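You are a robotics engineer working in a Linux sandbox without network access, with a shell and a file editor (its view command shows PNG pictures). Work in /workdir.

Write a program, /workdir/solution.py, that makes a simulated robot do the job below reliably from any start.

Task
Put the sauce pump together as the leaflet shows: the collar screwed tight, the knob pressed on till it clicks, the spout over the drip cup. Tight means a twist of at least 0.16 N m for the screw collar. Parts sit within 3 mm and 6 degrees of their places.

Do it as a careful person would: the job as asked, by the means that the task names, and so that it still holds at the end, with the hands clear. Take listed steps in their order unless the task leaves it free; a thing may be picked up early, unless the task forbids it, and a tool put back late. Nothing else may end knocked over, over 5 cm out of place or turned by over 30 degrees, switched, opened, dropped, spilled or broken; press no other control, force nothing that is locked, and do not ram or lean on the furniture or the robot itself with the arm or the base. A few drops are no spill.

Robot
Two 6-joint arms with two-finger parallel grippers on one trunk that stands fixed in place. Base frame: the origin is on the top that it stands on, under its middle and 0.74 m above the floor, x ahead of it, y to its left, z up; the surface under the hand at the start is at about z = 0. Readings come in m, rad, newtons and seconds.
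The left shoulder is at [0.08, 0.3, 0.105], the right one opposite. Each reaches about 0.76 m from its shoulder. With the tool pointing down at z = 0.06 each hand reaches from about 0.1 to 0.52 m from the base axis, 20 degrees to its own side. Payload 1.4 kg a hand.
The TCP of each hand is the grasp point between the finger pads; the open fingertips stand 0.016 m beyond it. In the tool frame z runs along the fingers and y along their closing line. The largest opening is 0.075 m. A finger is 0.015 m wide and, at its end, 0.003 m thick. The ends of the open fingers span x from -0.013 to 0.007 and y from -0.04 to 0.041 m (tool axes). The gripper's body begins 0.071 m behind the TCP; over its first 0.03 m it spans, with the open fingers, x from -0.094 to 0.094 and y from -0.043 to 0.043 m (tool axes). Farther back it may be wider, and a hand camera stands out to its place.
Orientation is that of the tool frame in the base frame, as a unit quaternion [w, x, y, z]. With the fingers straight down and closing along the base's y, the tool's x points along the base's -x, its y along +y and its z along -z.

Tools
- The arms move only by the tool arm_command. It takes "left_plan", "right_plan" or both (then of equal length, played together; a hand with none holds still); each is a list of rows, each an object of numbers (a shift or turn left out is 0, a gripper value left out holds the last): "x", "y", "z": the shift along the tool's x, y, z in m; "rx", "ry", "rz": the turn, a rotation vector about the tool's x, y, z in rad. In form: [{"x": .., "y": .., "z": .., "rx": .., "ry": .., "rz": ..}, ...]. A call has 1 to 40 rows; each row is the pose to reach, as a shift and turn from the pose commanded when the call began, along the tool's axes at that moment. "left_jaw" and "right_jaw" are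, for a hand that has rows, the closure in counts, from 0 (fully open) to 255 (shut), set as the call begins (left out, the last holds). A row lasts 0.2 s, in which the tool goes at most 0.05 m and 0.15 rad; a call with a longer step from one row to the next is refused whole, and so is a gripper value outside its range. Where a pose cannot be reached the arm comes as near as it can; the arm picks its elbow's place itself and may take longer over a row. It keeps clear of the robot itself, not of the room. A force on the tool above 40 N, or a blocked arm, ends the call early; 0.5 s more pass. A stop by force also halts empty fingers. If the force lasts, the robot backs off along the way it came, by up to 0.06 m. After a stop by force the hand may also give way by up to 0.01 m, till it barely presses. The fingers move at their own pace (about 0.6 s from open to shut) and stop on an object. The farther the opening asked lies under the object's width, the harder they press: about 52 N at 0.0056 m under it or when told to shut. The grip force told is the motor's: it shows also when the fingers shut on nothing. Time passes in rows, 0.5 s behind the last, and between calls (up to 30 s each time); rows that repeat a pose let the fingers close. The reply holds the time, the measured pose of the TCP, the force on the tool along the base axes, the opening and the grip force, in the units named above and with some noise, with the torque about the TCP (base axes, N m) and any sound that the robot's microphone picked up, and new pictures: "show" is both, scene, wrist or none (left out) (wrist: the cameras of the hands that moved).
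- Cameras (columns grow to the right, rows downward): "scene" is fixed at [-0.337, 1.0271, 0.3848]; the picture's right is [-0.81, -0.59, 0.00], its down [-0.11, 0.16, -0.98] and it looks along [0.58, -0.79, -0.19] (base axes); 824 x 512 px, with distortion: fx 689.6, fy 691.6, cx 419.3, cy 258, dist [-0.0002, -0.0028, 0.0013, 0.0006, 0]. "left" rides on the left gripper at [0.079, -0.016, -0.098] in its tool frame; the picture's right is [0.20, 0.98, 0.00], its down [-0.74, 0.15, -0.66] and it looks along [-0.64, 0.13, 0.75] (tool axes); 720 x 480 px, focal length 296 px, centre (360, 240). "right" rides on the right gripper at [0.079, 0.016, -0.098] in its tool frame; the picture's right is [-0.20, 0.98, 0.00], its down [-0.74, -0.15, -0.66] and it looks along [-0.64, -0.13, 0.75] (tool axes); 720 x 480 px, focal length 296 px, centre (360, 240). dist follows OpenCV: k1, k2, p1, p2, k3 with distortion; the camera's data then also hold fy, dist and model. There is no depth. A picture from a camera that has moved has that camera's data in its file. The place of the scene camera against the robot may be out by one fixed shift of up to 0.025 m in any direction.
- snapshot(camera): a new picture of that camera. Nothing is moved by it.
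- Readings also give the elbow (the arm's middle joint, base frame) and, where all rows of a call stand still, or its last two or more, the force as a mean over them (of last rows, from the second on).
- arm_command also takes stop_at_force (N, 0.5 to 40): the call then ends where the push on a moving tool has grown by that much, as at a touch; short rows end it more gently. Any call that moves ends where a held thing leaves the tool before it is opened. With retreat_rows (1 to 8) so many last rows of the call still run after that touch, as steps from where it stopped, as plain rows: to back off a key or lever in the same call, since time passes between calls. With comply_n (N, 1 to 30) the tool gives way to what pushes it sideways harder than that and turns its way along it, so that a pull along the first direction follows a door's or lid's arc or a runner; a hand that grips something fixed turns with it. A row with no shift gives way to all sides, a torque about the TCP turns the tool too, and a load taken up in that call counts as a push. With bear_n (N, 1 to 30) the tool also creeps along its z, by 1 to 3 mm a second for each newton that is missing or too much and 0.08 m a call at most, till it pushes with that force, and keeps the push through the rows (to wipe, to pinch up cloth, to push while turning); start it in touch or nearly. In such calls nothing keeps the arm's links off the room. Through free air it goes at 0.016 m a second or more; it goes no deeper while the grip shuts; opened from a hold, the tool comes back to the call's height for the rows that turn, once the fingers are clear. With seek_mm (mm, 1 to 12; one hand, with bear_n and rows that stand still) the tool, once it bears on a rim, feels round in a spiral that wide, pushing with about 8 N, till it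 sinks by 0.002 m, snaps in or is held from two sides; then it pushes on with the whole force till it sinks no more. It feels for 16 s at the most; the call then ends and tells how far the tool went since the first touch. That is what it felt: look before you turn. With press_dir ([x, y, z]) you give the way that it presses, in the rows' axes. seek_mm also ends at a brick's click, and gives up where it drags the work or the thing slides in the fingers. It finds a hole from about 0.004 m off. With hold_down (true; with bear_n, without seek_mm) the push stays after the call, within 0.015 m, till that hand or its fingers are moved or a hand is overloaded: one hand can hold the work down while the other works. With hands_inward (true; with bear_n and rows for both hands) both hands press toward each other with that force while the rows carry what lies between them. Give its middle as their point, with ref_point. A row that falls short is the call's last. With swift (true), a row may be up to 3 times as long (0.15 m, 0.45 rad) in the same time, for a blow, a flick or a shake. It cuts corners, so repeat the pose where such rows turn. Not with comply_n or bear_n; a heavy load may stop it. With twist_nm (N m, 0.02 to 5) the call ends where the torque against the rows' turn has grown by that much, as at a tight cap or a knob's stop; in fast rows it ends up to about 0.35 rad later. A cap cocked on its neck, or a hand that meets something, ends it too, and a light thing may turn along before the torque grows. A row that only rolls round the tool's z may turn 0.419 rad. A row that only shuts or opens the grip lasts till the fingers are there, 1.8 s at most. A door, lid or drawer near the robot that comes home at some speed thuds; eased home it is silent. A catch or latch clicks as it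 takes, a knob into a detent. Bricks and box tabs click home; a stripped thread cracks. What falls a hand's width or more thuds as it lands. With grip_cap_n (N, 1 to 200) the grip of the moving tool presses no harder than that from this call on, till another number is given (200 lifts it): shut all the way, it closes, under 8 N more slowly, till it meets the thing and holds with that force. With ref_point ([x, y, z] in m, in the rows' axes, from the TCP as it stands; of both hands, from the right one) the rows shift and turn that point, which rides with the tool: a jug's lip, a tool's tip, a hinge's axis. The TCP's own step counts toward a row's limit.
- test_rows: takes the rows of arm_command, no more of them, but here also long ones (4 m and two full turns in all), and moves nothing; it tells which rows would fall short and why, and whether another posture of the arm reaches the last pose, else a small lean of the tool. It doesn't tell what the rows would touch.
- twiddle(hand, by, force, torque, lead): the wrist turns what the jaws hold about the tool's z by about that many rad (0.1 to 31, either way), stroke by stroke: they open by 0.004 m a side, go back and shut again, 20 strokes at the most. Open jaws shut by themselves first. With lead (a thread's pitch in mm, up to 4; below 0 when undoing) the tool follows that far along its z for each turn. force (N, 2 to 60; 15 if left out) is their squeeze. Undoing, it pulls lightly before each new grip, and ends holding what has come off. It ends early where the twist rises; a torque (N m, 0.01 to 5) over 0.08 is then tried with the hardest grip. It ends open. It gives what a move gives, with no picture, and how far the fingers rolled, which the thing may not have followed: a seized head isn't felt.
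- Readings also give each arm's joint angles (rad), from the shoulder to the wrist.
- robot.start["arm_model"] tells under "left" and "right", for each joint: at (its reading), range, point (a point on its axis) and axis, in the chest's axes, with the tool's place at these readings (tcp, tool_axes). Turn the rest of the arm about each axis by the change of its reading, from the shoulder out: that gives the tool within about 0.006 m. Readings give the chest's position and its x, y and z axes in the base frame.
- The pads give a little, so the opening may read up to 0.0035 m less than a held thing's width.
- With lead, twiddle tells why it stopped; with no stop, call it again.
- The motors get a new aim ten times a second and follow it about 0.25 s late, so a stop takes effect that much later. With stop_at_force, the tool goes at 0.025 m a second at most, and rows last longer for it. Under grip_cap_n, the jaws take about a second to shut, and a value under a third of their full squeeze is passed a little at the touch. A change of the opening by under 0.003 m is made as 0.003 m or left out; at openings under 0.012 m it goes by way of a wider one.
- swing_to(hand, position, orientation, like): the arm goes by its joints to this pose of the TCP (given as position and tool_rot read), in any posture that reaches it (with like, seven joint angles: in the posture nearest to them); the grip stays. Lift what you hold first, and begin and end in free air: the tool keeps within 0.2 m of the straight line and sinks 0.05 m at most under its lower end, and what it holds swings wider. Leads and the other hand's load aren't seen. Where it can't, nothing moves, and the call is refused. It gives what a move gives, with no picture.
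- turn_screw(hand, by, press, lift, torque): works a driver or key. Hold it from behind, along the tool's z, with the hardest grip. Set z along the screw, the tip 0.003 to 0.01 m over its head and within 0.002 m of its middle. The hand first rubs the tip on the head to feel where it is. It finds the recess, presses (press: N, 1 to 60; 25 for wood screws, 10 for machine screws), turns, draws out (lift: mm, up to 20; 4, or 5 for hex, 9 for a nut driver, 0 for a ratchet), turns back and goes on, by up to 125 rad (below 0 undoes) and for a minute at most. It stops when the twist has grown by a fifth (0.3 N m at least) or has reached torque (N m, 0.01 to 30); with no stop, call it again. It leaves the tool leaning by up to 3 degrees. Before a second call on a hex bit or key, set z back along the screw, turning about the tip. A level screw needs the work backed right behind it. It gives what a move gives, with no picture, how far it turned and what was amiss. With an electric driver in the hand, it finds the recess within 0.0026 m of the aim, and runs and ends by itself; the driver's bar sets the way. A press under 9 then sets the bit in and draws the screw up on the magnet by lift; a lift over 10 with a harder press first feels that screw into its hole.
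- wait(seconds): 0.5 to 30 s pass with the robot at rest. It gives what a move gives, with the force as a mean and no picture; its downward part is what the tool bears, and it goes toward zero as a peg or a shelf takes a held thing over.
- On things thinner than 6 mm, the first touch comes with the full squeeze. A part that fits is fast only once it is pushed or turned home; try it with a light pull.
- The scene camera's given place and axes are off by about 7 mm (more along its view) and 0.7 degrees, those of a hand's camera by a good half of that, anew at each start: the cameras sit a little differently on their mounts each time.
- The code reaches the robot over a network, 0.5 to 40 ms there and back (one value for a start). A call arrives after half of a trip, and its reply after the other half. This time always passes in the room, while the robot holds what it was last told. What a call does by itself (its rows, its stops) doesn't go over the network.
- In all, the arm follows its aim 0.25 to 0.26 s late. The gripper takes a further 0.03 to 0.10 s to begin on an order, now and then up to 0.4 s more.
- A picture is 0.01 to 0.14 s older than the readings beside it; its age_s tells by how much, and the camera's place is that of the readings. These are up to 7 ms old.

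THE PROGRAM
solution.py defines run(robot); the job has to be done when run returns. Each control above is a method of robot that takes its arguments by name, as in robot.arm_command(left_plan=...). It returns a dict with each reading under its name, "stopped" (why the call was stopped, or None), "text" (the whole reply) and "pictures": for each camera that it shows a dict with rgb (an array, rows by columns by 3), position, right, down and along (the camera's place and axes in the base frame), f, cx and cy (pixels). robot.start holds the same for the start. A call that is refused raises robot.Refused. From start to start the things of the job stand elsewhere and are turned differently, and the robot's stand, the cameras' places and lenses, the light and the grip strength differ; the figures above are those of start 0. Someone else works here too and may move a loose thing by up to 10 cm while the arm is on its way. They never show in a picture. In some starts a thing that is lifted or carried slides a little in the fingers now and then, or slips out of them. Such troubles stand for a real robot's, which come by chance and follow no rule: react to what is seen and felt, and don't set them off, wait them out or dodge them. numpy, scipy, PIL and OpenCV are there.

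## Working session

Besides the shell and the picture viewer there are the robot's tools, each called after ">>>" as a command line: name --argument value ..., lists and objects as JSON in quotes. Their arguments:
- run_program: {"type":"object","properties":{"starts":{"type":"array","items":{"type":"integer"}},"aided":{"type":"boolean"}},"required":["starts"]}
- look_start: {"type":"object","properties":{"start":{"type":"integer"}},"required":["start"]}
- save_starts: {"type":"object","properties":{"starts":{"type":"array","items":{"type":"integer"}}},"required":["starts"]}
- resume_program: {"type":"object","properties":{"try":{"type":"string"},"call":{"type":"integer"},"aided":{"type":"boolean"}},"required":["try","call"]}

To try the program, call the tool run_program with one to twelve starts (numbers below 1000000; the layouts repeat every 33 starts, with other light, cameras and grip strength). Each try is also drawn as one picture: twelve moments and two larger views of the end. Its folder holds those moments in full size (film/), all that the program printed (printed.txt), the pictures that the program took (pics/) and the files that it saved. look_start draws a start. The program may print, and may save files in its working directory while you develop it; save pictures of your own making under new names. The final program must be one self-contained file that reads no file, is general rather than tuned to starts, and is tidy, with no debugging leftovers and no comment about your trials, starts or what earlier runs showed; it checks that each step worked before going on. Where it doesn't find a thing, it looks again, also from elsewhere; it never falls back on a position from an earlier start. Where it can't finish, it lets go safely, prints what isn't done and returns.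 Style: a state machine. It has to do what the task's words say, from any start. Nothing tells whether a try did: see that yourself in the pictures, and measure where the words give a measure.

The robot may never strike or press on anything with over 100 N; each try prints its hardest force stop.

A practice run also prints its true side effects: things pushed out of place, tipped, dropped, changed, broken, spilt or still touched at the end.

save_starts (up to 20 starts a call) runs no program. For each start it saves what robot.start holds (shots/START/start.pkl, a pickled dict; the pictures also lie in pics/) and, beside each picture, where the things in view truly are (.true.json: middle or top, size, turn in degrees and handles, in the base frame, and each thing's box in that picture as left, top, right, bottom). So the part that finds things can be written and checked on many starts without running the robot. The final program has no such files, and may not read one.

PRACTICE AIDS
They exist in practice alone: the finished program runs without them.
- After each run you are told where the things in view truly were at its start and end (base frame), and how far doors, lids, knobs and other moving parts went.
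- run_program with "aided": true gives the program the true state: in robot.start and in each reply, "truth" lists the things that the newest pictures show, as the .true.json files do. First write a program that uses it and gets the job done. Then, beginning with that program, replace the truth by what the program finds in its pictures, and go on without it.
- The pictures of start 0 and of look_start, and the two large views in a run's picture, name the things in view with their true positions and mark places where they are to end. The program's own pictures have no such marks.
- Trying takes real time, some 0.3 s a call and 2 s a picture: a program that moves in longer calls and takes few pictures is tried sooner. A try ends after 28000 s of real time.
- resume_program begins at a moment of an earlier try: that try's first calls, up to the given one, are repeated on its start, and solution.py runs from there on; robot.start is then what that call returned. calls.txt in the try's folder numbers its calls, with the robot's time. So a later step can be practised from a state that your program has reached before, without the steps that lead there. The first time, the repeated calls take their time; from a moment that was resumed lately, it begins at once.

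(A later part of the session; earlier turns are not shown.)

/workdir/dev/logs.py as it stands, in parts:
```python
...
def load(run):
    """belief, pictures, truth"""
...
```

```bash
cd /workdir/dev; cat src/f_search.py src/g_driver.py
```

```text
# ---------------------------------------------------------------------------
# Search: pictures vote, on level sheets over the table, for edges and colours.
# ---------------------------------------------------------------------------

CELL = 3 * MM
LEVEL = 4 * MM
BINS = 8
FARTHEST = 0.68
TRUNK = trunk_shape()


def direction_bin(ways):
    return np.rint(np.arctan2(ways[..., 1], ways[..., 0]) * (BINS / np.pi)).astype(int) % BINS


def resting_doubt(place, shift=4.0, yaw=4.0):
    """How well a thing that rests on a flat top is known, along its own axes."""
    back = np.kron(np.eye(2), place[:3, :3].T)
    return back @ spread([shift, shift, 0.3], [0.2, 0.2, yaw]) @ back.T


@functools.lru_cache(maxsize=None)
def template(kind, rest_number):
    """The level edges of a thing at rest that show from above: points, directions and weights."""
    shape, rest = kind.shape, kind.rests[rest_number]
    eyes = moved(inverse(rest), np.array([(np.cos(a), np.sin(a), 1.3) for a in np.arange(8) * np.pi / 4 + 0.2]))
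    weights = np.mean([shape.material(shape.outline(eye), eye) < shape.slacks for eye in eyes], axis=0)
    points, ways = moved(rest, shape.outline(eyes.mean(0))), shape.tangents @ rest[:3, :3].T
    keep = np.flatnonzero((np.abs(ways[:, 2]) < 0.2) & (weights > 0.3) & (points[:, 2] < 0.18))
    keep = keep[::len(keep) // 90 + 1]
    return points[keep], ways[keep], weights[keep] / weights[keep].sum()


class View:
    """A picture without the things that are known to be in it."""

    def __init__(self, picture, placed_shapes):
        self.picture, self.camera = picture, picture.camera()
        self.free = (picture.hand == 0).astype(np.uint8)
        self.blot(placed_shapes)

    def blot(self, placed_shapes):
        for shape, place in placed_shapes:
            if shape is KINDS["holder"].shape:
                mask = np.zeros_like(self.free)
                columns, rows = Edges(self.picture, self.camera, shape, place, []).pixels.astype(int).T
                mask[rows, columns] = 1
            else:
                mask = self.picture.cover(self.camera, [(shape, place)])
            self.free[cv2.dilate(mask, np.ones((7, 7), np.uint8)) > 0] = 0

    def edges(self):
        pixels, ways = self.picture.edge_pixels
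        keep = self.free[pixels[:, 1], pixels[:, 0]] > 0
        return pixels[keep], ways[keep]

    def showing(self, colour):
        if colour in ("printed", "wiry"):
            mask, (columns, rows) = np.zeros(self.free.shape, np.float32), self.edges()[0].T
            mask[rows, columns] = 1
            return np.uint8(100 * np.clip(cv2.GaussianBlur(mask, (0, 0), 4.5) * 7 - 0.5, 0, 1))
        return np.uint8(self.picture.colours == COLOURS.index(colour)) * 100

    def sees(self, points):
        """How large and how whole some points are in the picture."""
        local = moved(inverse(self.camera), points)
        pixels = self.picture.project(local)
        inside = (local[:, 2] > 0.05) & self.picture.inside(pixels)
        columns, rows = pixels[inside].astype(int).T
        return (self.picture.hand[rows, columns] == 0).sum() / len(points) / np.linalg.norm(local, axis=1).mean()


class Sheets:
    """A rectangle of the table, cut into cells."""

    def __init__(self, views, low, high):
        self.views, self.low = views, np.array(low)
        self.size = tuple(int(count) for count in np.ceil((np.array(high) - low) / CELL))
        self.x, self.y = np.meshgrid(*(np.float32(low[k] + CELL * np.arange(self.size[k])) for k in (0, 1)))

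    def homography(self, view, z):
        """From cells at height z to pixels."""
        lens = np.array([[view.picture.focal, 0, view.picture.centre[0]],
                         [0, view.picture.focal, view.picture.centre[1]], [0, 0, 1]])
        cells = np.array([[CELL, 0, self.low[0]], [0, CELL, self.low[1]], [0, 0, z], [0, 0, 1]])
        return lens @ inverse(view.camera)[:3] @ cells

    def warped(self, view, z, image):
        return cv2.warpPerspective(image, self.homography(view, z), self.size,
                                   flags=cv2.INTER_NEAREST | cv2.WARP_INVERSE_MAP)

    def seen(self, view, z):
        x, y, height = np.float32(view.camera[:3, 3] - z * EZ)
        ahead = np.float32(view.camera[:3, 2])
        near = (self.x - x) ** 2 + (self.y - y) ** 2 < min(FARTHEST ** 2 - height ** 2, (3 * max(height, 0)) ** 2)
        return self.warped(view, z, view.free) * (near & ((self.x - x) * ahead[0] + (self.y - y) * ahead[1]
                                                          > height * ahead[2]))

    def colour_votes(self, z, images):
        votes, count = np.zeros((2, *self.x.shape), np.float32)
        for view, image in zip(self.views, images):
            seen = self.seen(view, z)
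            votes += self.warped(view, z, image) * seen
            count += seen
        return votes / (count + 0.7) / 100

    def edge_votes(self, z):
        """For each direction, how much more often than by chance an edge runs through each cell."""
        votes, count = np.zeros((BINS, *self.x.shape), np.uint8), np.zeros(self.x.shape, np.float32)
        for view in self.views:
            seen, (pixels, ways) = self.seen(view, z), view.edges()
            count += seen
            back = np.linalg.inv(self.homography(view, z))
            here, onward = (np.c_[p, np.ones(len(p))] @ back.T for p in (pixels, pixels + ways))
            cells, ways = here[:, :2] / here[:, 2:], onward[:, :2] / onward[:, 2:] - here[:, :2] / here[:, 2:]
            keep = (here[:, 2] > 0) & ((cells >= 0) & (cells <= np.array(self.size) - 1)).all(1)
            (columns, rows), marks = np.rint(cells[keep]).astype(int).T, np.zeros_like(votes)
            for aside in (-0.13, 0.13):
                marks[direction_bin(ways[keep] @ about(EZ, aside)[:2, :2]), rows, columns] = 1
            votes += cv2.dilate(marks.reshape(-1, self.size[0]), np.ones((3, 3), np.uint8)).reshape(votes.shape) * seen
        votes = votes / (count + np.float32(0.7))
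        chance = cv2.blur(votes.mean(0), (9, 9))
        return np.array([cv2.GaussianBlur(sheet - chance, (0, 0), 0.8) for sheet in votes])

    def guesses(self, kind, rest_number, floor, count):
        """The most likely poses of a thing on a top of some height, with their scores."""
        rest = kind.rests[rest_number]
        (points, ways, weights), core = template(kind, rest_number), moved(rest, kind.core)
        period = kind.period if rest is STANDING else 2 * np.pi
        turns = about(EZ, np.linspace(0, period, int(period * kind.shape.reach / (2 * CELL)) + 1, endpoint=False)
                      ) if period else np.eye(3)[None]
        turns = turns[::len(turns) // 100 + 1]
        border = int(kind.shape.reach / CELL) + 25
        terms, images = [], [view.showing(kind.colour) for view in self.views]
        for level in np.unique(np.rint(points[:, 2] / LEVEL)):
            some = np.rint(points[:, 2] / LEVEL) == level
            terms.append((self.edge_votes(floor + points[some, 2].mean()), points[some], ways[some], weights[some]))
        for z in np.unique(core[:, 2].round(4)):
            some, share = core[:, 2].round(4) == z, 0.25 if kind.colour in ("grey", "pale") else 0.8
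            votes = cv2.GaussianBlur(self.colour_votes(floor + z, images), (0, 0), 1.2)
            if kind.colour == "wiry":
                _, labels, stats, _ = cv2.connectedComponentsWithStats(np.uint8(votes > 0.25))
                votes[(labels > 0) & (stats[labels, 2:4].max(2) * CELL > 5 * kind.shape.reach)] = -0.2
            terms.append((votes[None], core[some], core[some], np.full(some.sum(), share / len(core))))
        terms = [(np.pad(np.int8(votes * 100), ((0, 0), (border, border), (border, border))), *others)
                 for votes, *others in terms]
        best, best_turn = np.full(self.x.shape, -1, np.float32), np.zeros(self.x.shape, np.uint8)
        for number, rotation in enumerate(turns):
            score = np.zeros(self.x.shape, np.float32)
            for votes, spots, directions, shares in terms:
                cells = np.rint((spots @ rotation.T)[:, :2] / CELL).astype(int) + border
                for (i, j), k, share in zip(cells, direction_bin(directions @ rotation.T) % len(votes), shares):
                    score += votes[k, j:j + self.size[1], i:i + self.size[0]] * np.float32(share / 100)
            best_turn[score > best] = number
            best = np.maximum(best, score)
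        rows, columns = np.nonzero((best == cv2.dilate(best, np.ones((9, 9), np.uint8))) & (best > 0.1))
        order = np.argsort(-best[rows, columns])[:count]
        return [(best[j, i], pose((self.x[j, i], self.y[j, i], floor), turns[best_turn[j, i]]) @ rest)
                for j, i in zip(rows[order], columns[order])]


class Search:
    """Finds things in a set of pictures and tells the belief."""

    def __init__(self, belief, pictures):
        self.belief = belief
        known = [(body.shape, body.world()) for body in belief.known()]
        self.views = [View(picture, known) for picture in pictures]

    def floor_at(self, point):
        """The known thing whose flat top lies under a point, if any, and that top's height."""
        for body in self.belief.known():
            x, y, _ = moved(inverse(body.world()), point[None])[0]
            for width, length, middle, z in body.kind.decks:
                if abs(x) < width / 2 and abs(y - middle) < length / 2:
                    return body, body.world()[2, 3] + z
        return None, 0.0

    def plausible(self, middle):
        """A thing is neither in the robot nor behind the leaflet."""
        leaflet = self.belief.bodies["leaflet"]
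        behind = leaflet.known() and moved(inverse(leaflet.world()), middle)[0, 1] > 0.07
        feet = [np.linalg.norm((middle[0] - arm.chain.root)[:2]) for arm in self.belief.arms.values()]
        return not behind and TRUNK.distance(middle)[0] > 0 and min(feet) > 0.05

    def guesses(self, body, low, high):
        """Poses worth a closer look, each with its carrier and its doubt."""
        holder, found = self.belief.bodies["holder"], []
        if body.name == "spout" and holder.known():
            yield [(holder, upright(*SOCKET, yaw), spread([1.5, 1.5, 1], [2.5, 2.5, 9]))
                   for yaw in np.arange(0, 360, 18) * DEG]
        areas = [(None, 0.0, low, high)]
        for other in self.belief.known():
            if len(other.kind.decks) and body.shape.reach < 0.06:
                corners = moved(other.world(), other.shape.hulls[0])[:, :2]
                if (corners.max(0) > low).all() and (corners.min(0) < high).all():
                    areas.append((other, other.world()[2, 3] + other.kind.decks[0, 3],
                                  corners.min(0) - 0.04, corners.max(0) + 0.04))
        for (under, floor, *corners), number in itertools.product(areas, range(len(body.kind.rests))):
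            for score, place in Sheets(self.views, *corners).guesses(body.kind, number, floor, 8):
                middle = moved(place, body.shape.middle[None])
                if self.floor_at(middle[0])[0] is under and self.plausible(middle):
                    found.append((score, place))
        found = sorted(found, key=lambda each: -each[0])[:5]
        spins = np.arange(0, 90, 15) if body.name == "barrel" else np.array([0, 180] if len(body.kind.decks) else [0])
        yield [(None, place, resting_doubt(place)) for score, first in found if score > 0.6 * found[0][0]
               for place in first @ pose(rotation=about(EZ, spins * DEG))]

    def merit(self, body, views):
        """How well a thing fits the pictures that show it best; the belief learns from them."""
        points = moved(body.world(), body.shape.points[::len(body.shape.points) // 20])
        sights = np.array([view.sees(points) for view in self.views])
        chosen = [self.views[k] for k in np.argsort(-sights)[:views] if sights[k] > 0.4 * sights.max() > 0]
        fits = [self.belief.review(view.picture, [body])[body.name] for view in chosen]
        return sum(fit.count * fit.quality for fit in fits) / (sum(fit.count for fit in fits) + 10)

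    def find(self, body, middle, reach):
        """Whether the thing is found within some reach of a place on the table."""
        low, high = np.maximum(middle - reach, (-0.15, -0.85)), np.minimum(middle + reach, (0.8, 0.85))
        body.carrier = body.pose = None
        before = self.belief.saved()
        for guesses in self.guesses(body, low, high):
            for views, kept in ((2, 3), (6, 1)):
                merits = []
                for guess in guesses:
                    self.belief.put(body, *guess)
                    merits.append(self.merit(body, views))
                    self.belief.restore(before)
                order = np.argsort(merits)[::-1][:kept]
                guesses, merits = [guesses[k] for k in order], [merits[k] for k in order]
            self.last = merits
            if guesses and merits[0] > good_quality(body.name):
                self.belief.put(body, *guesses[0])
                self.merit(body, 8)
                for view in self.views:
                    view.camera = view.picture.camera()
                    view.blot([(body.shape, body.world())])
                return True
        return False


# ---------------------------------------------------------------------------
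# Driver: turns true joint angles into the robot's rows.
# ---------------------------------------------------------------------------

STIFFNESS = np.array([80.0, 80.0, 80.0, 10.0, 10.0, 10.0])
WIDEST = 0.075


class Halted(Exception):
    """A motion ended before its last row."""


class Driver:
    def __init__(self, robot, belief):
        self.robot, self.belief, self.reply = robot, belief, robot.start

    def call(self, arm, name, **arguments):
        before = arm.reading
        self.reply = getattr(self.robot, name)(**arguments)
        for each in self.belief.arms.values():
            each.read(self.reply)
        self.belief.stirred(arm, np.abs(arm.reading - before).max())
        return self.reply

    def rows(self, arm, aims):
        back = inverse(arm.chain.forward(arm.aim))
        steps = [step_between(np.eye(4), back @ tool) for tool in arm.chain.forward(np.array(aims))]
        return [dict(zip(("x", "y", "z", "rx", "ry", "rz"), map(float, step))) for step in steps]

    def play(self, arm, path, opening=None, **options):
        """One row for each posture of the path. Raises Halted where the robot stops or falls short."""
        aims = np.array(path) - arm.offsets
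        if opening is not None:
            options[f"{arm.side}_jaw"] = int(round(255 * np.clip(1 - opening / WIDEST, 0, 1)))
        for first in range(0, len(aims), 40):
            some = aims[first:first + 40]
            reply = self.call(arm, "arm_command", **{f"{arm.side}_plan": self.rows(arm, some)}, **options)
            arm.aim = some[-1]
            if reply["stopped"] or "out of reach" in reply["text"]:
                arm.aim, arm.aim_known = arm.reading, False
                raise Halted(reply["stopped"] or "out of reach")

    def follow(self, arm, corners, pace=1.0, rest=2, **options):
        """Go from the present aim through some postures, starting and ending gently."""
        corners = np.array([arm.aim + arm.offsets, *corners])
        fine = np.concatenate([corners[:1]] + [np.linspace(a, b, 13)[1:] for a, b in zip(corners, corners[1:])])
        tools = arm.chain.forward(fine)
        shifts = np.linalg.norm(np.diff(tools[:, :3, 3], axis=0), axis=1) / 0.042
        turns = np.linalg.norm(turn_vector(np.swapaxes(tools[:-1, :3, :3], 1, 2) @ tools[1:, :3, :3]), axis=1) / 0.13
        way = np.r_[0, np.cumsum(np.maximum(shifts, turns) / pace + 1e-9)]
        speeds = np.ones(int(way[-1] + 1.9))
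        speeds[0] = speeds[-1] = 0.55
        marks = np.cumsum(speeds) * way[-1] / speeds.sum()
        path = np.array([np.interp(marks, way, column) for column in fine.T]).T
        self.play(arm, [*path] + [path[-1]] * rest, **options)

    def stay(self, arm, count, **options):
        self.play(arm, [arm.aim + arm.offsets] * count, **options)

    def pin(self, arm):
        """In free air, make sure that the robot aims where this program thinks it does."""
        if not arm.aim_known:
            tool = arm.chain.forward(arm.aim)
            x, y, z, w = map(float, Rotation.from_matrix(tool[:3, :3]).as_quat())
            try:
                reply = self.call(arm, "swing_to", hand=arm.side, position=tool[:3, 3].tolist(),
                                  orientation=[w, x, y, z])
                arm.aim_known = not reply["stopped"]
            except self.robot.Refused:
                pass

    def allows(self, arm, postures):
        """Whether the robot itself would reach these postures, one after the other."""
        rows = self.rows(arm, np.array(postures) - arm.offsets)
        try:
            return "fall short" not in self.robot.test_rows(**{f"{arm.side}_plan": rows})["text"]
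        except self.robot.Refused:
            return False

    def picture(self, arm):
        return Picture(self.robot.snapshot(camera=arm.side)["pictures"][arm.side], arm)
```

```bash
cd /workdir/dev; cat src/h_room.py src/i_planner.py
```

```text
# ---------------------------------------------------------------------------
# Room: what the arms must keep clear of, and routes between two postures.
# ---------------------------------------------------------------------------

MARGIN = 22 * MM
AROUND_THINGS = 0.17
FINGER_BALLS = np.array([(x, radius + aside, z, radius) for z, radius, aside, xs in (
    (12.5, 1.5, 0, (-4.5, 0.5, 5.5)), (7, 2, 0, (-7, 0, 5)), (0, 2.5, 0, (-13, -4, 5)), (-9, 3.5, 0, (-19, -7, 4)),
    (-20, 5.5, 0, (-27, -12, 3)), (-33, 8, 0, (-40, -20, 1)), (-48, 12, 1, (-58, -30, -2)), (-60, 11, 3, (-85,)))
    for x in xs]) * MM
PALM_BALLS = np.array([(x, y, -76, 14) for x in (-84, -57, -30, -3) for y in (-54, -18, 0, 18, 54)]
                      + [(-45, 0, -108, 40), (15, 0, -112, 16), (45, -8, -112, 14), (82, -16, -112, 21)]) * MM
LINK_BALLS = [(link, np.array([x, 0, z]) * MM, radius * MM) for link, x, z, radius in (
    (0, 2, -76, 50), (0, 15, -10, 52), (1, 20, 48, 45), (1, 20, 125, 40), (1, 20, 190, 45), (1, 20, 264, 52),
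    (2, 70, 310, 50), (2, 135, 324, 38), (2, 200, 324, 38), (2, 265, 324, 48), (3, 339, 360, 46), (4, 355, 324, 44))]


def outward(arm, point):
    return np.arctan2(*(point - arm.chain.root)[1::-1])


def ring_posture(arm, bearing, radius, height, tilt, roll=0.0, lean=0.0):
    """A posture round the arm's own foot; angles are in degrees and mirrored for the right arm."""
    bearing, roll, lean = arm.chain.sign * DEG * np.array([bearing, roll, lean])
    rotation = tool_rotation(bearing, tilt * DEG) @ about(EX, lean) @ about(EZ, roll)
    place = arm.chain.root * [1, 1, 0] + [radius * np.cos(bearing), radius * np.sin(bearing), height]
    return arm.joints_for(pose(place, rotation))


def ease(q):
    """The room that postures leave to the joints' ends and to the stretched elbow."""
    return np.minimum(joint_room(q), np.nan_to_num(q[..., 2] - 0.55))


@functools.lru_cache(maxsize=None)
def load_balls(shape):
    balls = np.r_[np.c_[shape.points, np.abs(shape.radii)], np.pad(np.concatenate(shape.hulls), ((0, 0), (0, 1)))]
    balls = balls[np.argsort(-np.linalg.norm(balls[:, :3] - shape.middle, axis=1) - balls[:, 3])]
    return balls[np.unique(np.floor(balls[:, :3] / (shape.reach / 2.5)), axis=0, return_index=True)[1]]


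class Room:
    """Walls are not seen: the arms keep to where the robot stands and where things of the job are."""

    def __init__(self, belief):
        self.belief = belief
        self.ground = [(x, y) for x in (-0.25, 0.5) for y in (-0.41, 0.41)]
        for arm in belief.arms.values():
            centres, radii = self.balls(arm, arm.joints()[None], arm.opening)
            for centre, radius in zip(centres[0], radii):
                self.widen(centre, radius)

    def widen(self, centre, radius):
        points = np.r_[self.ground, centre[:2] + radius * about(EZ, np.arange(8) * np.pi / 4)[:, :2, 0]]
        hull = ConvexHull(points)
        self.ground, self.fence = points[hull.vertices], hull.equations

    def open_up(self):
        for body in self.belief.known():
            if body.name != "leaflet":
                self.widen(moved(body.world(), body.shape.middle[None])[0], AROUND_THINGS)

    @staticmethod
    def hand_balls(arm, opening):
        fingers = FINGER_BALLS + [0, opening / 2, 0, 0]
        return np.r_[fingers, fingers * [1, -1, 1, 1], PALM_BALLS * [1, arm.chain.sign, 1, 1]]

    def balls(self, arm, q, opening, load=None):
        """The balls that make up an arm in some postures: its links, its hand and its load."""
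        links, hand = [arm.foot() @ link for link in arm.chain.links(q)], self.hand_balls(arm, opening)
        if load is not None:
            balls = load_balls(load.shape)
            hand = np.r_[hand, np.c_[moved(load.pose, balls[:, :3]), balls[:, 3]]]
        centres = [moved(links[link], (arm.chain.root + centre)[None]) for link, centre, _ in LINK_BALLS]
        return (np.concatenate(centres + [moved(links[-1] @ arm.chain.tool, hand[:, :3])], axis=1),
                np.r_[[radius for _, _, radius in LINK_BALLS], hand[:, 3]])

    @staticmethod
    def gap(centres, radii, shape, place):
        """The clearance between a shape and each set of balls, as far as it is under 40 mm."""
        local = moved(inverse(place), centres.reshape(-1, 3)).reshape(centres.shape)
        gaps = np.maximum(shape.low - local, local - shape.high).max(2) - radii
        rows, columns = np.nonzero(gaps < 0.04)
        for first in range(0, len(rows), 8000):
            some = rows[first:first + 8000], columns[first:first + 8000]
            gaps[some] = np.maximum(gaps[some], shape.distance(local[some]) - radii[some[1]])
        return gaps.min(1)

    def clearances(self, arm, q, opening, load=None, near=(), without=(), alone=False):
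        """For each posture, the clearance from the table and the near things, and that from all else."""
        if len(q) > 600:
            return np.concatenate([self.clearances(arm, q[k:k + 600], opening, load, near, without, alone)
                                   for k in range(0, len(q), 600)], axis=1)
        all_centres, all_radii = self.balls(arm, q, opening, load)
        centres, radii, hand = all_centres[:, 5:], all_radii[5:], slice(len(LINK_BALLS), None)
        close = (centres[..., 2] - radii).min(1)
        far = np.minimum(MARGIN - ((centres[..., :2] @ self.fence[:, :2].T + self.fence[:, 2]).max(2) + radii).max(1),
                         self.gap(centres, radii, TRUNK, np.eye(4)))
        for body in self.belief.known():
            if not body.rests_on(arm) and body not in without:
                gaps = self.gap(centres, radii, body.shape, body.world())
                close, far = (np.minimum(close, gaps), far) if body in near else (close, np.minimum(far, gaps))
        pairs = [(all_centres[:, hand], all_radii[hand], all_centres[:, :5], all_radii[:5] - 5 * MM)]
        for other in self.belief.arms.values():
            if other is not arm:
                others, other_radii = self.balls(other, other.joints()[None], other.opening)
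                big = np.flatnonzero(other_radii > 5 * MM)[:2 if alone else None]
                pairs.append((centres[:, radii > 5 * MM], radii[radii > 5 * MM], others[:, big], other_radii[big]))
        for a, a_radii, b, b_radii in pairs:
            squares = (a ** 2).sum(2)[..., None] + (b ** 2).sum(2)[:, None] - 2 * a @ np.swapaxes(b, 1, 2)
            far = np.minimum(far, (np.sqrt(np.abs(squares)) - a_radii[:, None] - b_radii).min((1, 2)))
        return np.array([close, far])

    def raised(self, arm, q):
        """Postures above this one, leant outward or drawn in as far as the height needs."""
        tool, high = arm.tool_at(q), ring_posture(arm, 0, 0.25, 0.28, 30)
        way = about(EZ, outward(arm, tool[:3, 3]))
        tools = np.array([pose(tool[:3, 3] + way @ [-back, 0, up], turn(-lean * DEG * way[:, 1]) @ tool[:3, :3])
                          for up, lean in ((0.025, 0), (0.03, 8), (0.06, 0), (0.06, 15), (0.1, 10), (0.1, 25),
                                           (0.15, 20), (0.15, 35), (0.2, 40)) for back in (-0.06, 0, 0.05, 0.12)])
        blends = [q + part * (high - q) * [0, 1, 1, 1, 1, 0] for part in (0.3, 0.6, 1)]
        postures = np.r_[q[None], arm.joints_for(tools), blends]
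        return postures[np.r_[True, ease(postures[1:]) > 0.03]]

    def routes(self, arm, goal, opening):
        """Ways to a posture, each as the postures to pass; the short and clear ones come first."""
        start, load = arm.joints(), self.belief.held(arm)
        ends = np.array([start, goal])
        end_places, end_gaps = arm.tool_at(ends)[:, :3, 3], self.clearances(arm, ends, opening, load).min(0)

        def lack(a, b):
            count = int(np.max(np.abs(b - a) @ [0.4, 0.4, 0.4, 0.25, 0.2, 0.12]) / 0.025) + 3
            q = (a[:, None] + np.linspace(0, 1, count)[:, None] * (b - a)[:, None]).reshape(-1, 6)
            away = np.linalg.norm(arm.tool_at(q)[:, None, :3, 3] - end_places, axis=2)
            need = np.minimum((end_gaps - MM + 0.3 * away).min(1), MARGIN)
            return (need - self.clearances(arm, q, opening, load).min(0)).reshape(len(a), -1).max(1).clip(0)

        def length(a, b):
            return np.linalg.norm((b - a) * [1, 1, 1, 0.6, 0.6, 0.3], axis=-1)

        if not lack(ends[:1], ends[1:])[0]:
            yield [goal]
        stops = []
        for end in ends:
            postures = self.raised(arm, end)
            stops.append((postures, lack(np.tile(end, (len(postures), 1)), postures)))
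        (firsts, first_lack), (lasts, last_lack) = stops
        i, j = np.indices((len(firsts), len(lasts))).reshape(2, -1)
        lacks = np.maximum(first_lack[i], last_lack[j])
        lengths = 1.2 * (length(start, firsts[i]) + length(lasts[j], goal)) + length(firsts[i], lasts[j])
        order, fair = np.argsort(lengths + 300 * lacks), []
        for some in (order[:20], order[20:100], order[100:500:5]):
            if len(some):
                lacks[some] = np.maximum(lacks[some], lack(firsts[i[some]], lasts[j[some]]))
                yield from ([firsts[i[k]], lasts[j[k]], goal] for k in some[lacks[some] == 0][:4])
                fair += [k for k in some if 0 < lacks[k] < 0.5 * MARGIN]
        yield from ([firsts[i[k]], lasts[j[k]], goal] for k in sorted(fair, key=lambda k: lacks[k])[:4])


# ---------------------------------------------------------------------------
# Planner: which hand takes a part, and how, so that it can also put it in.
# ---------------------------------------------------------------------------

HOVER = 9 * MM
STANDOFF = 45 * MM
ROUND = (0,)
ACROSS = (90, 270)


def holds(points, azimuths, width, depths=(0, 4, 7, 10), tilts=np.arange(-45, 61, 7.5), leans=(0,), cost=0.0):
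    """Ways to hold a part: the tool's pose on it, the width between the pads, and a cost.

    The pads meet the part at a point that lies some depth beyond the TCP.
    """
    found = []
    for point, azimuth, depth, tilt, lean in itertools.product(points, azimuths, depths, tilts, leans):
        rotation = about(EY, lean * DEG) @ tool_rotation(azimuth * DEG, tilt * DEG)
        price = cost + 0.6 * (depth / 10) ** 2 + ((tilt - 5) / 35) ** 2 + (lean / 35) ** 2
        found.append((pose((np.array(point) - depth * rotation[:, 2]) * MM, rotation), width * MM, price))
    return found


class Step:
    """One step of the leaflet. Lengths are in millimetres.

    seat: where the part ends on its carrier. entry: how far above that it first meets the opening.
    drops: how far above the seat the hand may let go. over_rod: it is threaded over the plunger's rod.
    """

    def __init__(self, name, carrier, seat, entry, drops, squeeze, mass, ways, over_rod=False):
        self.name, self.carrier, self.over_rod = name, carrier, over_rod
        self.seat, self.entry, self.drops = pose(np.array(seat) * MM), entry * MM, np.array(drops) * MM
        self.squeeze, self.weight = squeeze, 9.81 * mass
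        self.grips, self.widths, self.costs = (np.array(column) for column in zip(*ways))
        period = KINDS[name].period or 15 * DEG
        self.twins = pose(rotation=about(EZ, np.arange(round(2 * np.pi / period)) * period))


STEPS = [
    Step("cup", "base", (0, -66.7, 12), 6.2, (0, 1.5), 20, 0.02,
         holds([(0, 0, 15)], (90,), 57.5, (4, 6, 8, 10)) + holds([(0, 0, 15)], (0,), 49.2, (4, 8), cost=0.3)
         + holds([(0, -12, 15), (0, 12, 15)], (90,), 57.5, (6, 10), cost=0.8)),
    Step("jar", "base", (0, 30, 12), 25, (0,), 25, 0.1,
         holds([(0, 0, 80)], (90,), 57.8, (0,)) + holds([(0, y, z) for y in (-20, 0, 20) for z in (65, 88)],
                                                       (90,), 57.8, (0,), cost=0.5)),
    Step("lid", "jar", (0, 0, 92), 8, (0, 1.5, 3.5), 40, 0.05,
         holds([(0, 0, 11)], ACROSS, 58, depths=(8, 9.5, 11))),
    Step("barrel", "lid", (0, 22, -72), 86, (0,), 50, 0.1,
         holds([(0, 0, 99)], range(0, 90, 15), 31, depths=(7, 8.5, 10, 11.5))),
    Step("ball", "barrel", (0, 0, 8), 96, (96, 98), 20, 0.01, holds([(0, 0, 8)], ROUND, 15.6, depths=(7, 8.5, 10))),
    Step("spring", "barrel", (0, 0, 20), 84, (38, 44, 50, 58, 66), 15, 0.01,
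         holds([(0, 0, 50), (0, 0, 40)], ROUND, 22.6, (0, 6, 10))
         + holds([(0, 0, 50), (0, 0, 31)], ROUND, 22.6, (3, 7), (-90, -75, -60, 45, 60, 75, 90), cost=0.3)),
    Step("plunger", "barrel", (0, 0, 80), 24, (0,), 40, 0.05, holds([(0, 0, 62), (0, 0, 46)], ROUND, 10, (0,))),
    Step("collar", "barrel", (0, 0, 98), 67, (0,), 50, 0.02, holds([(0, 0, 10)], ROUND, 42, depths=(5, 7, 9)), True),
    Step("ring", "collar", (0, 0, 17.5), 55, (0, 10, 20), 20, 0.01,
         holds([(0, 0, 7.5)], ROUND, 25.7, depths=(7, 8.5, 10)), True),
    Step("knob", "plunger", (0, 0, 78), 7, (0,), 50, 0.02, holds([(0, 0, 19.5)], ROUND, 39.2), True),
    Step("spout", "lid", (0, -34, -72), 86, (0,), 50, 0.06,
         holds([(0, 0, 108)], range(0, 360, 15), 12, depths=(0, 5), tilts=np.arange(0, 76, 7.5))
         + holds([(0, -16, 132), (0, -34, 132)], ACROSS, 12, (0,), np.arange(-45, 46, 15), range(-45, 46, 15), 0.5)),
]


def spare(width):
    """How wide the fingers open round a part."""
    return min(width + 22 * MM, WIDEST)


class Plan:
    """One carry: the hand, its grip on the part, and the part's twin pose that it takes hold of."""

    def __init__(self, cost, arm, grip, width, twin, relay=None):
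        self.cost, self.arm, self.grip, self.width, self.twin, self.relay = cost, arm, grip, width, twin, relay


class Planner:
    def __init__(self, belief, room):
        self.belief, self.room, self.bodies = belief, room, belief.bodies

    def seat(self, step):
        return self.bodies[step.carrier].world() @ step.seat

    def rise(self, body, place):
        """How far a part must go straight up to come free."""
        holder = self.bodies["holder"]
        x, y, _ = (inverse(holder.world()) @ place)[:3, 3] if holder.known() else (1, 1, 1)
        return (62 if body.name == "spout" else 30 if abs(x) < 0.11 and abs(y) < 0.04 else 18) * MM

    def prices(self, arm, body, grips, widths, places, rise, near, exact=True):
        """What it costs to hold a part with each grip at each place, to come and go, and to lift it."""
        tools = places[None] @ grips[:, None]
        q = arm.joints_for(np.array([tools, shifted(tools, rise / 2 * EZ), shifted(tools, rise * EZ),
                                     tools @ pose(-STANDOFF / 2 * EZ), tools @ pose(-STANDOFF * EZ)]))
        room = ease(q).min(0)
        prices = np.where(room > 0.025, 3 * np.clip(1 - room / 0.15, 0, 1) ** 2, np.inf)
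        prices += np.nan_to_num(0.1 * q[0, ..., 5] ** 2 + 0.5 * (q[0, ..., 4] - np.pi / 2) ** 2
                                + 1.5 * np.clip(1.2 - q[0, ..., 2], 0, 1))
        for width in np.unique(widths) if exact else ():
            i, j = np.nonzero(np.isfinite(prices) & (widths == width)[:, None])
            for stage, opening in ((0, spare(width)), (0, width), (1, width), (2, width), (3, spare(width)),
                                   (4, spare(width))):
                if len(i):
                    close, far = self.room.clearances(arm, q[stage, i, j], opening, None, near, [body], alone=True)
                    price = np.where((close > MM) & (far > 4 * MM), 0.8 * np.clip(1 - far / 0.02, 0, 1) ** 2
                                     + 0.15 * np.clip(1 - close / 0.004, 0, 1), np.inf)
                    prices[i, j] += price
                    i, j = i[np.isfinite(price)], j[np.isfinite(price)]
        return prices

    def fitting(self, arm, step):
        """The cost of each grip, without those in which the hand meets the part amiss."""
        costs, shape = step.costs.copy(), KINDS[step.name].shape
        for width in np.unique(step.widths):
            for opening, back in ((width + 3 * MM, 0), (spare(width), STANDOFF / 3), (spare(width), STANDOFF / 1.5)):
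                balls, some = self.room.hand_balls(arm, opening), np.flatnonzero(step.widths == width)
                centres = moved(step.grips[some], balls[:, :3] - back * EZ)
                costs[some[self.room.gap(centres, balls[:, 3], shape, np.eye(4)) < 0.7 * MM]] = np.inf
        return costs

    def twins(self, step):
        if step.name == "spring":
            return np.r_[step.twins, step.twins @ pose((0, 0, 0.062), about(EX, np.pi))]
        return step.twins

    def resting(self, arm, step, grips, widths, place, exact=True):
        """The prices of holding a part that rests at a place, for each grip and twin."""
        body = self.bodies[step.name]
        near = [each for each in self.belief.known() if each.name == "holder"]
        return self.prices(arm, body, grips, widths, place @ self.twins(step), self.rise(body, place), near, exact)

    def seating(self, arm, step, grips, widths):
        """The prices of putting a part in, for each grip, twin and drop."""
        base, places = self.bodies["base"], self.seat(step) @ step.twins
        near = [each for each in self.belief.known() if each is base or each.rests_on(base)]
        return np.stack([self.prices(arm, self.bodies[step.name], grips, widths, shifted(places, drop * EZ),
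                                     step.entry + HOVER + 5 * MM - drop, near) + 0.25 * k
                         for k, drop in enumerate(step.drops)], axis=2)

    def relays(self, body):
        """Where a part may be put down on its way: a free spot, or for the spout its socket."""
        yaws = np.arange(0, body.kind.period or 1e-3, 30 * DEG)
        if body.name == "spout":
            return [self.bodies["holder"].world() @ upright(*SOCKET, yaw) for yaw in yaws]
        spots = np.array(list(itertools.product(np.arange(0.14, 0.46, 0.03), np.arange(-0.42, 0.43, 0.03), [0.005])))
        things = [(each.shape, each.world()) for each in self.belief.known() if each is not body] + [(TRUNK, np.eye(4))]
        gaps = np.min([self.room.gap(spots[:, None], np.zeros(1), *thing) for thing in things], axis=0)
        radius = np.linalg.norm(np.concatenate(body.shape.hulls)[:, :2], axis=1).max()
        return [upright(x, y, 0, yaw) @ rest for x, y, _ in spots[gaps > radius + 0.025]
                for rest in body.kind.rests for yaw in (yaws if rest is STANDING else np.arange(4) * np.pi / 4)]

    def plans(self, step):
        """The ways to bring a part on, the best first: straight to its seat, or else by way of a relay."""
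        body, twins, takes, puts, plans = self.bodies[step.name], self.twins(step), [], [], []
        for arm in self.belief.arms.values():
            costs = self.fitting(arm, step)
            grips, widths, costs = (column[np.isfinite(costs)] for column in (step.grips, step.widths, costs))
            take, put = self.resting(arm, step, grips, widths, body.world()), self.seating(arm, step, grips, widths)
            total = costs + take.min(1) + put.min((1, 2))
            plans += [Plan(total[k], arm, grips[k], widths[k], twins[take[k].argmin()])
                      for k in np.argsort(total)[:12] if np.isfinite(total[k])]
            for ends, prices in ((takes, take.min(1)), (puts, put.min((1, 2)))):
                best = [k for k in np.argsort(costs + prices)[:40] if np.isfinite(prices[k])]
                if best:
                    ends.append((arm, grips[best], widths[best], (costs + prices)[best], take[best].argmin(1)))
        if takes and puts and min([plan.cost for plan in plans], default=np.inf) > 4:
            def via(place, ends, exact):
                return [costs + self.resting(arm, step, grips, widths, place, exact).min(1)
                        for arm, grips, widths, costs, _ in ends]

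            def rough(place):
                return sum(min(map(min, via(place, ends, False))) for ends in (takes, puts))

            places = self.relays(body)
            for place in sorted(places[::len(places) // 150 + 1], key=rough)[:12]:
                onward = min(map(min, via(place, puts, True)))
                for (arm, grips, widths, _, twin), prices in zip(takes, via(place, takes, True)):
                    k = prices.argmin()
                    if np.isfinite(prices[k] + onward):
                        plans.append(Plan(prices[k] + onward + 2.5, arm, grips[k], widths[k], twins[twin[k]], place))
        return sorted(plans, key=lambda plan: plan.cost)
```

```bash
cd /workdir/dev; cat mk.py hooks.py surv.py logs.py t_plan.py t_search.py
```

```text
import glob,sys
src=''.join(open(f).read() for f in sorted(glob.glob('/workdir/dev/src/*.py'))).rstrip()+'\n'
open('/workdir/dev/sol.py','w').write(src)
if len(sys.argv)>1:
    tail='' if sys.argv[1]=='final' else "\n\nexec(open('/workdir/dev/hooks.py').read())\n"+''.join(open(f'/workdir/dev/{n}.py').read() for n in sys.argv[2:])
    open('/workdir/solution.py','w').write(src+tail)
import pickle as _pk, time as _time, traceback as _tb, resource as _rs
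np.set_printoptions(precision=2,suppress=True,linewidth=170)
cv2.setNumThreads(1)
def _strip(r):
    r=dict(r);r['pictures']={k:{a:b for a,b in p.items() if a!='rgb'} for k,p in r.get('pictures',{}).items()};return r
class Recorder:
    def __init__(s,robot):
        s._r=robot;s.start=robot.start;s.Refused=robot.Refused;s.f=open('log.pkl','wb');s.n=0;s.truth={};s._put('start',{},robot.start)
    def _put(s,name,k,r):
        _pk.dump((name,k,_strip(r)),s.f);s.f.flush()
        for t in r.get('truth') or []: s.truth[t['name'].split()[-1]]=t
    def __getattr__(s,name):
        def f(**k):
            r=getattr(s._r,name)(**k);s.n+=1;s._put(name,k,r);return r
        return f
def ring_posture(arm, bearing, radius, height, tilt, roll=0.0, lean=0.0):
    s=arm.chain.sign;bearing*=s*DEG
    rotation=tool_rotation(bearing,tilt*DEG)@about(EX,s*lean*DEG)@about(EZ,s*roll*DEG)
    return arm.joints_for(pose(arm.chain.root*[1,1,0]+[radius*np.cos(bearing),radius*np.sin(bearing),height],rotation))
SURVEY=[(45,.23,.27,28,0),(20,.25,.27,28,0),(-5,.25,.27,28,0),(-30,.25,.27,28,0),(-55,.25,.27,28,0),(-76,.23,.27,28,0),
 (-85,.21,.225,18,-80),(-60,.22,.225,18,-80),(-35,.22,.225,18,-80),(-10,.22,.225,18,-80),(15,.22,.225,18,-80),(40,.21,.225,18,-80),
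 (15,.3,.23,22,60),(-35,.35,.25,30,35,12)]
def run(robot):
    robot=Recorder(robot);B=Belief(robot.start);D=Driver(robot,B)
    for arm in B.arms.values():
        T=arm.world();hd=np.arctan2(-T[1,0],-T[0,0]);p=T[:3,3]
        way=[arm.joints_for(pose(p+[0,0,dz],tool_rotation(hd,t*DEG))) for dz,t in ((.025,3),(.05,9),(.085,17),(.12,25))]
        print(arm.side,p,hd,joint_room(np.array(way)))
        D.follow(arm,way,rest=0);D.pin(arm);D.follow(arm,[ring_posture(arm,0,.25,.27,28),ring_posture(arm,*SURVEY[0])],rest=0)
    for arm in B.arms.values():
        for s in SURVEY:
            try: D.follow(arm,[ring_posture(arm,*s)]);D.picture(arm)
            except Halted as e: print(s,e);D.pin(arm)
        D.follow(arm,[ring_posture(arm,-20,.25,.27,28),ring_posture(arm,*SURVEY[0])],rest=0)
import pickle,glob,json,os,sys,time
from sol import *
np.set_printoptions(precision=2,suppress=True,linewidth=170)
cv2.setNumThreads(1)
def read(run):
    f=open(f'/workdir/runs/{run}/log.pkl','rb');out=[]
    while True:
        try: out.append(pickle.load(f))
        except EOFError: return out
def rgb(path): return cv2.imread(path)[...,::-1].copy()
def tpose(t):
    return upright(t['centre'][0],t['centre'][1],t['foot_top_z'][0],t['yaw']*DEG)
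def load(run):
    """belief, pictures, truth"""
    L=read(run);st=L[0][2];B=Belief(st);files=sorted(f for f in glob.glob(f'/workdir/runs/{run}/pics/*.png'))
    files=[f for f in files if not os.path.basename(f).startswith('000')]
    P=[];T={};k=0
    for name,kw,r in L:
        for t in r.get('truth') or []: T.setdefault(t['name'].split()[-1],t)
        if 'left_position' in r:
            for a in B.arms.values(): a.read(r)
        if name=='snapshot':
            s=kw['camera'];d=dict(r['pictures'][s]);assert files[k].endswith(s+'.png'),files[k];d['rgb']=rgb(files[k]);k+=1
            P.append(Picture(d,B.arms[s]))
    return B,P,T
def draw(im,pic,camera,body,col=(0,255,0),scale=1,screens=(),origin=(0,0)):
    e=Edges(pic,camera,body.shape,body.world(),list(screens),2.5/scale*2)
    for x,y in (e.pixels+.5-origin)*scale: cv2.circle(im,(int(x*4-2),int(y*4-2)),3,col,-1,cv2.LINE_AA,2)
def bright(pic):
    im=pic.rgb[...,::-1].copy();return cv2.convertScaleAbs(im,alpha=140/np.median(im[:150]))
def truth_pose(name,T):
    t=T[name];c=np.array(t['centre']);yaw=t['yaw']*DEG;z=t['foot_top_z'][0]
    if name=='spout':
        if t['tilt']<10:
            p=tpose(t)@pose([0,.0295,0]);p[2,3]=z+.002 if z>.003 else z;return p
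    if name=='ball': return pose(c-.008*EZ)
    if name=='spring' and t['tilt']>45:
        return None
    return tpose(t)
def fitted():
    return {**pickle.load(open('/workdir/dev/fit2_a.pkl','rb')),**pickle.load(open('/workdir/dev/fit2_b.pkl','rb'))}
def crop(pic,camera,body,size,scale,over=True,screens=()):
    c=pic.project(moved(inverse(camera)@body.world(),body.shape.middle[None]))[0];o=np.clip(c-size/2,0,pic.size-size).astype(int)
    im=cv2.resize(bright(pic)[o[1]:o[1]+size,o[0]:o[0]+size],None,fx=scale,fy=scale,interpolation=cv2.INTER_CUBIC)
    if over: draw(im,pic,camera,body,scale=scale,origin=o,screens=screens)
    return im
from logs import *
A=pickle.load(open('layouts.pkl','rb'))
def setup(s):
    T=A[s];B=Belief(pickle.load(open(f'/workdir/shots/{s}/start.pkl','rb')))
    for n,b in B.bodies.items():
        if n in T:
            p=truth_pose(n,T)
            if p is None: p=upright(*T[n]['centre'][:2],0,T[n]['yaw']*DEG)@b.kind.rests[1]
            B.put(b,None,p,spread(1,1))
    R=Room(B);R.open_up();return B,R,Planner(B,R)
if __name__=='__main__':
  for s in map(int,sys.argv[1:]):
    B,R,P=setup(s);out=[];t=time.time()
    if not B.bodies['base'].known(): continue
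    for st in STEPS:
        b=B.bodies[st.name]
        if b.known() and (st.name!='spout' or B.bodies['holder'].known()):
            pl=P.plans(st)
            if pl:
                p=pl[0];tilt=np.arctan2(-p.grip[2,0],-p.grip[2,2])/DEG
                out.append('%s %s%.1f/%d%s'%(st.name[:3],p.arm.side[0],p.cost,tilt,'*' if p.relay is not None else ''))
            else: out.append(st.name[:3]+' NONE')
        B.put(b,B.bodies[st.carrier],st.seat,spread(1,1))
    print(s,'%ds'%(time.time()-t),' '.join(out),flush=True)
from logs import *
import resource
def err(n,b,T):
    p=truth_pose(n,T);w=b.world()
    if p is None: return np.r_[(moved(w,b.shape.middle[None])[0]-T[n]['centre'])*1e3,0]
    return np.r_[(w-p)[:3,3]*1e3,wrapped(yaw_of(w)-yaw_of(p),b.kind.period)/DEG if b.kind.period else 0]
if __name__=='__main__':
  for s in sys.argv[1:]:
    B,P,T=load(s if '_' in s else f'014_start{s}');B.calibrate(P);t0=time.time()
    S=Search(B,P);out=[]
    for n,b in B.bodies.items():
        t=time.time();ok=S.find(b,*((B.bodies['base'].world()[:2,3],.55) if B.bodies['base'].known() else (np.zeros(2),1)))
        e=err(n,b,T) if ok else None
        out.append('%s %s%.0fs'%(n[:4],'%d'%(100*S.last[0]) if S.last else '-','%d'%0 and 0 or time.time()-t) if 0 else '%s q%s %.0fs%s'%(n[:4],'%d'%(100*S.last[0]) if S.last else '-',time.time()-t,' MISSING' if not ok else '' if np.abs(e).max()<6 else ' BAD%s'%e.round()))
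    print(s,'%.0fs'%(time.time()-t0),resource.getrusage(0).ru_maxrss//1024,'MB |',' | '.join(out),flush=True)
```

```bash
cd /workdir; ls shots/0 shots/0/pics; python -c "
import json
for t in json.load(open('shots/0/pics/000_scene.true.json')): print(t)
" | cut -c1-330; ls runs; cat runs/015*/printed.txt | head -20
```

```text
shots/0:
pics
start.pkl

shots/0/pics:
000_left.json
000_left.png
000_left.true.json
000_right.json
000_right.png
000_right.true.json
000_scene.json
000_scene.png
000_scene.true.json
time_s
things
002_start1
004_start0
005_start0
006_start4
007_start10
008_start0
008_start10
008_start3
009_start10
010_start10
011_start10
012_start10
013_start10
014_start0
014_start1
014_start11
014_start14
014_start20
014_start22
014_start25
014_start28
014_start31
014_start5
014_start7
014_start8
015_start9
```

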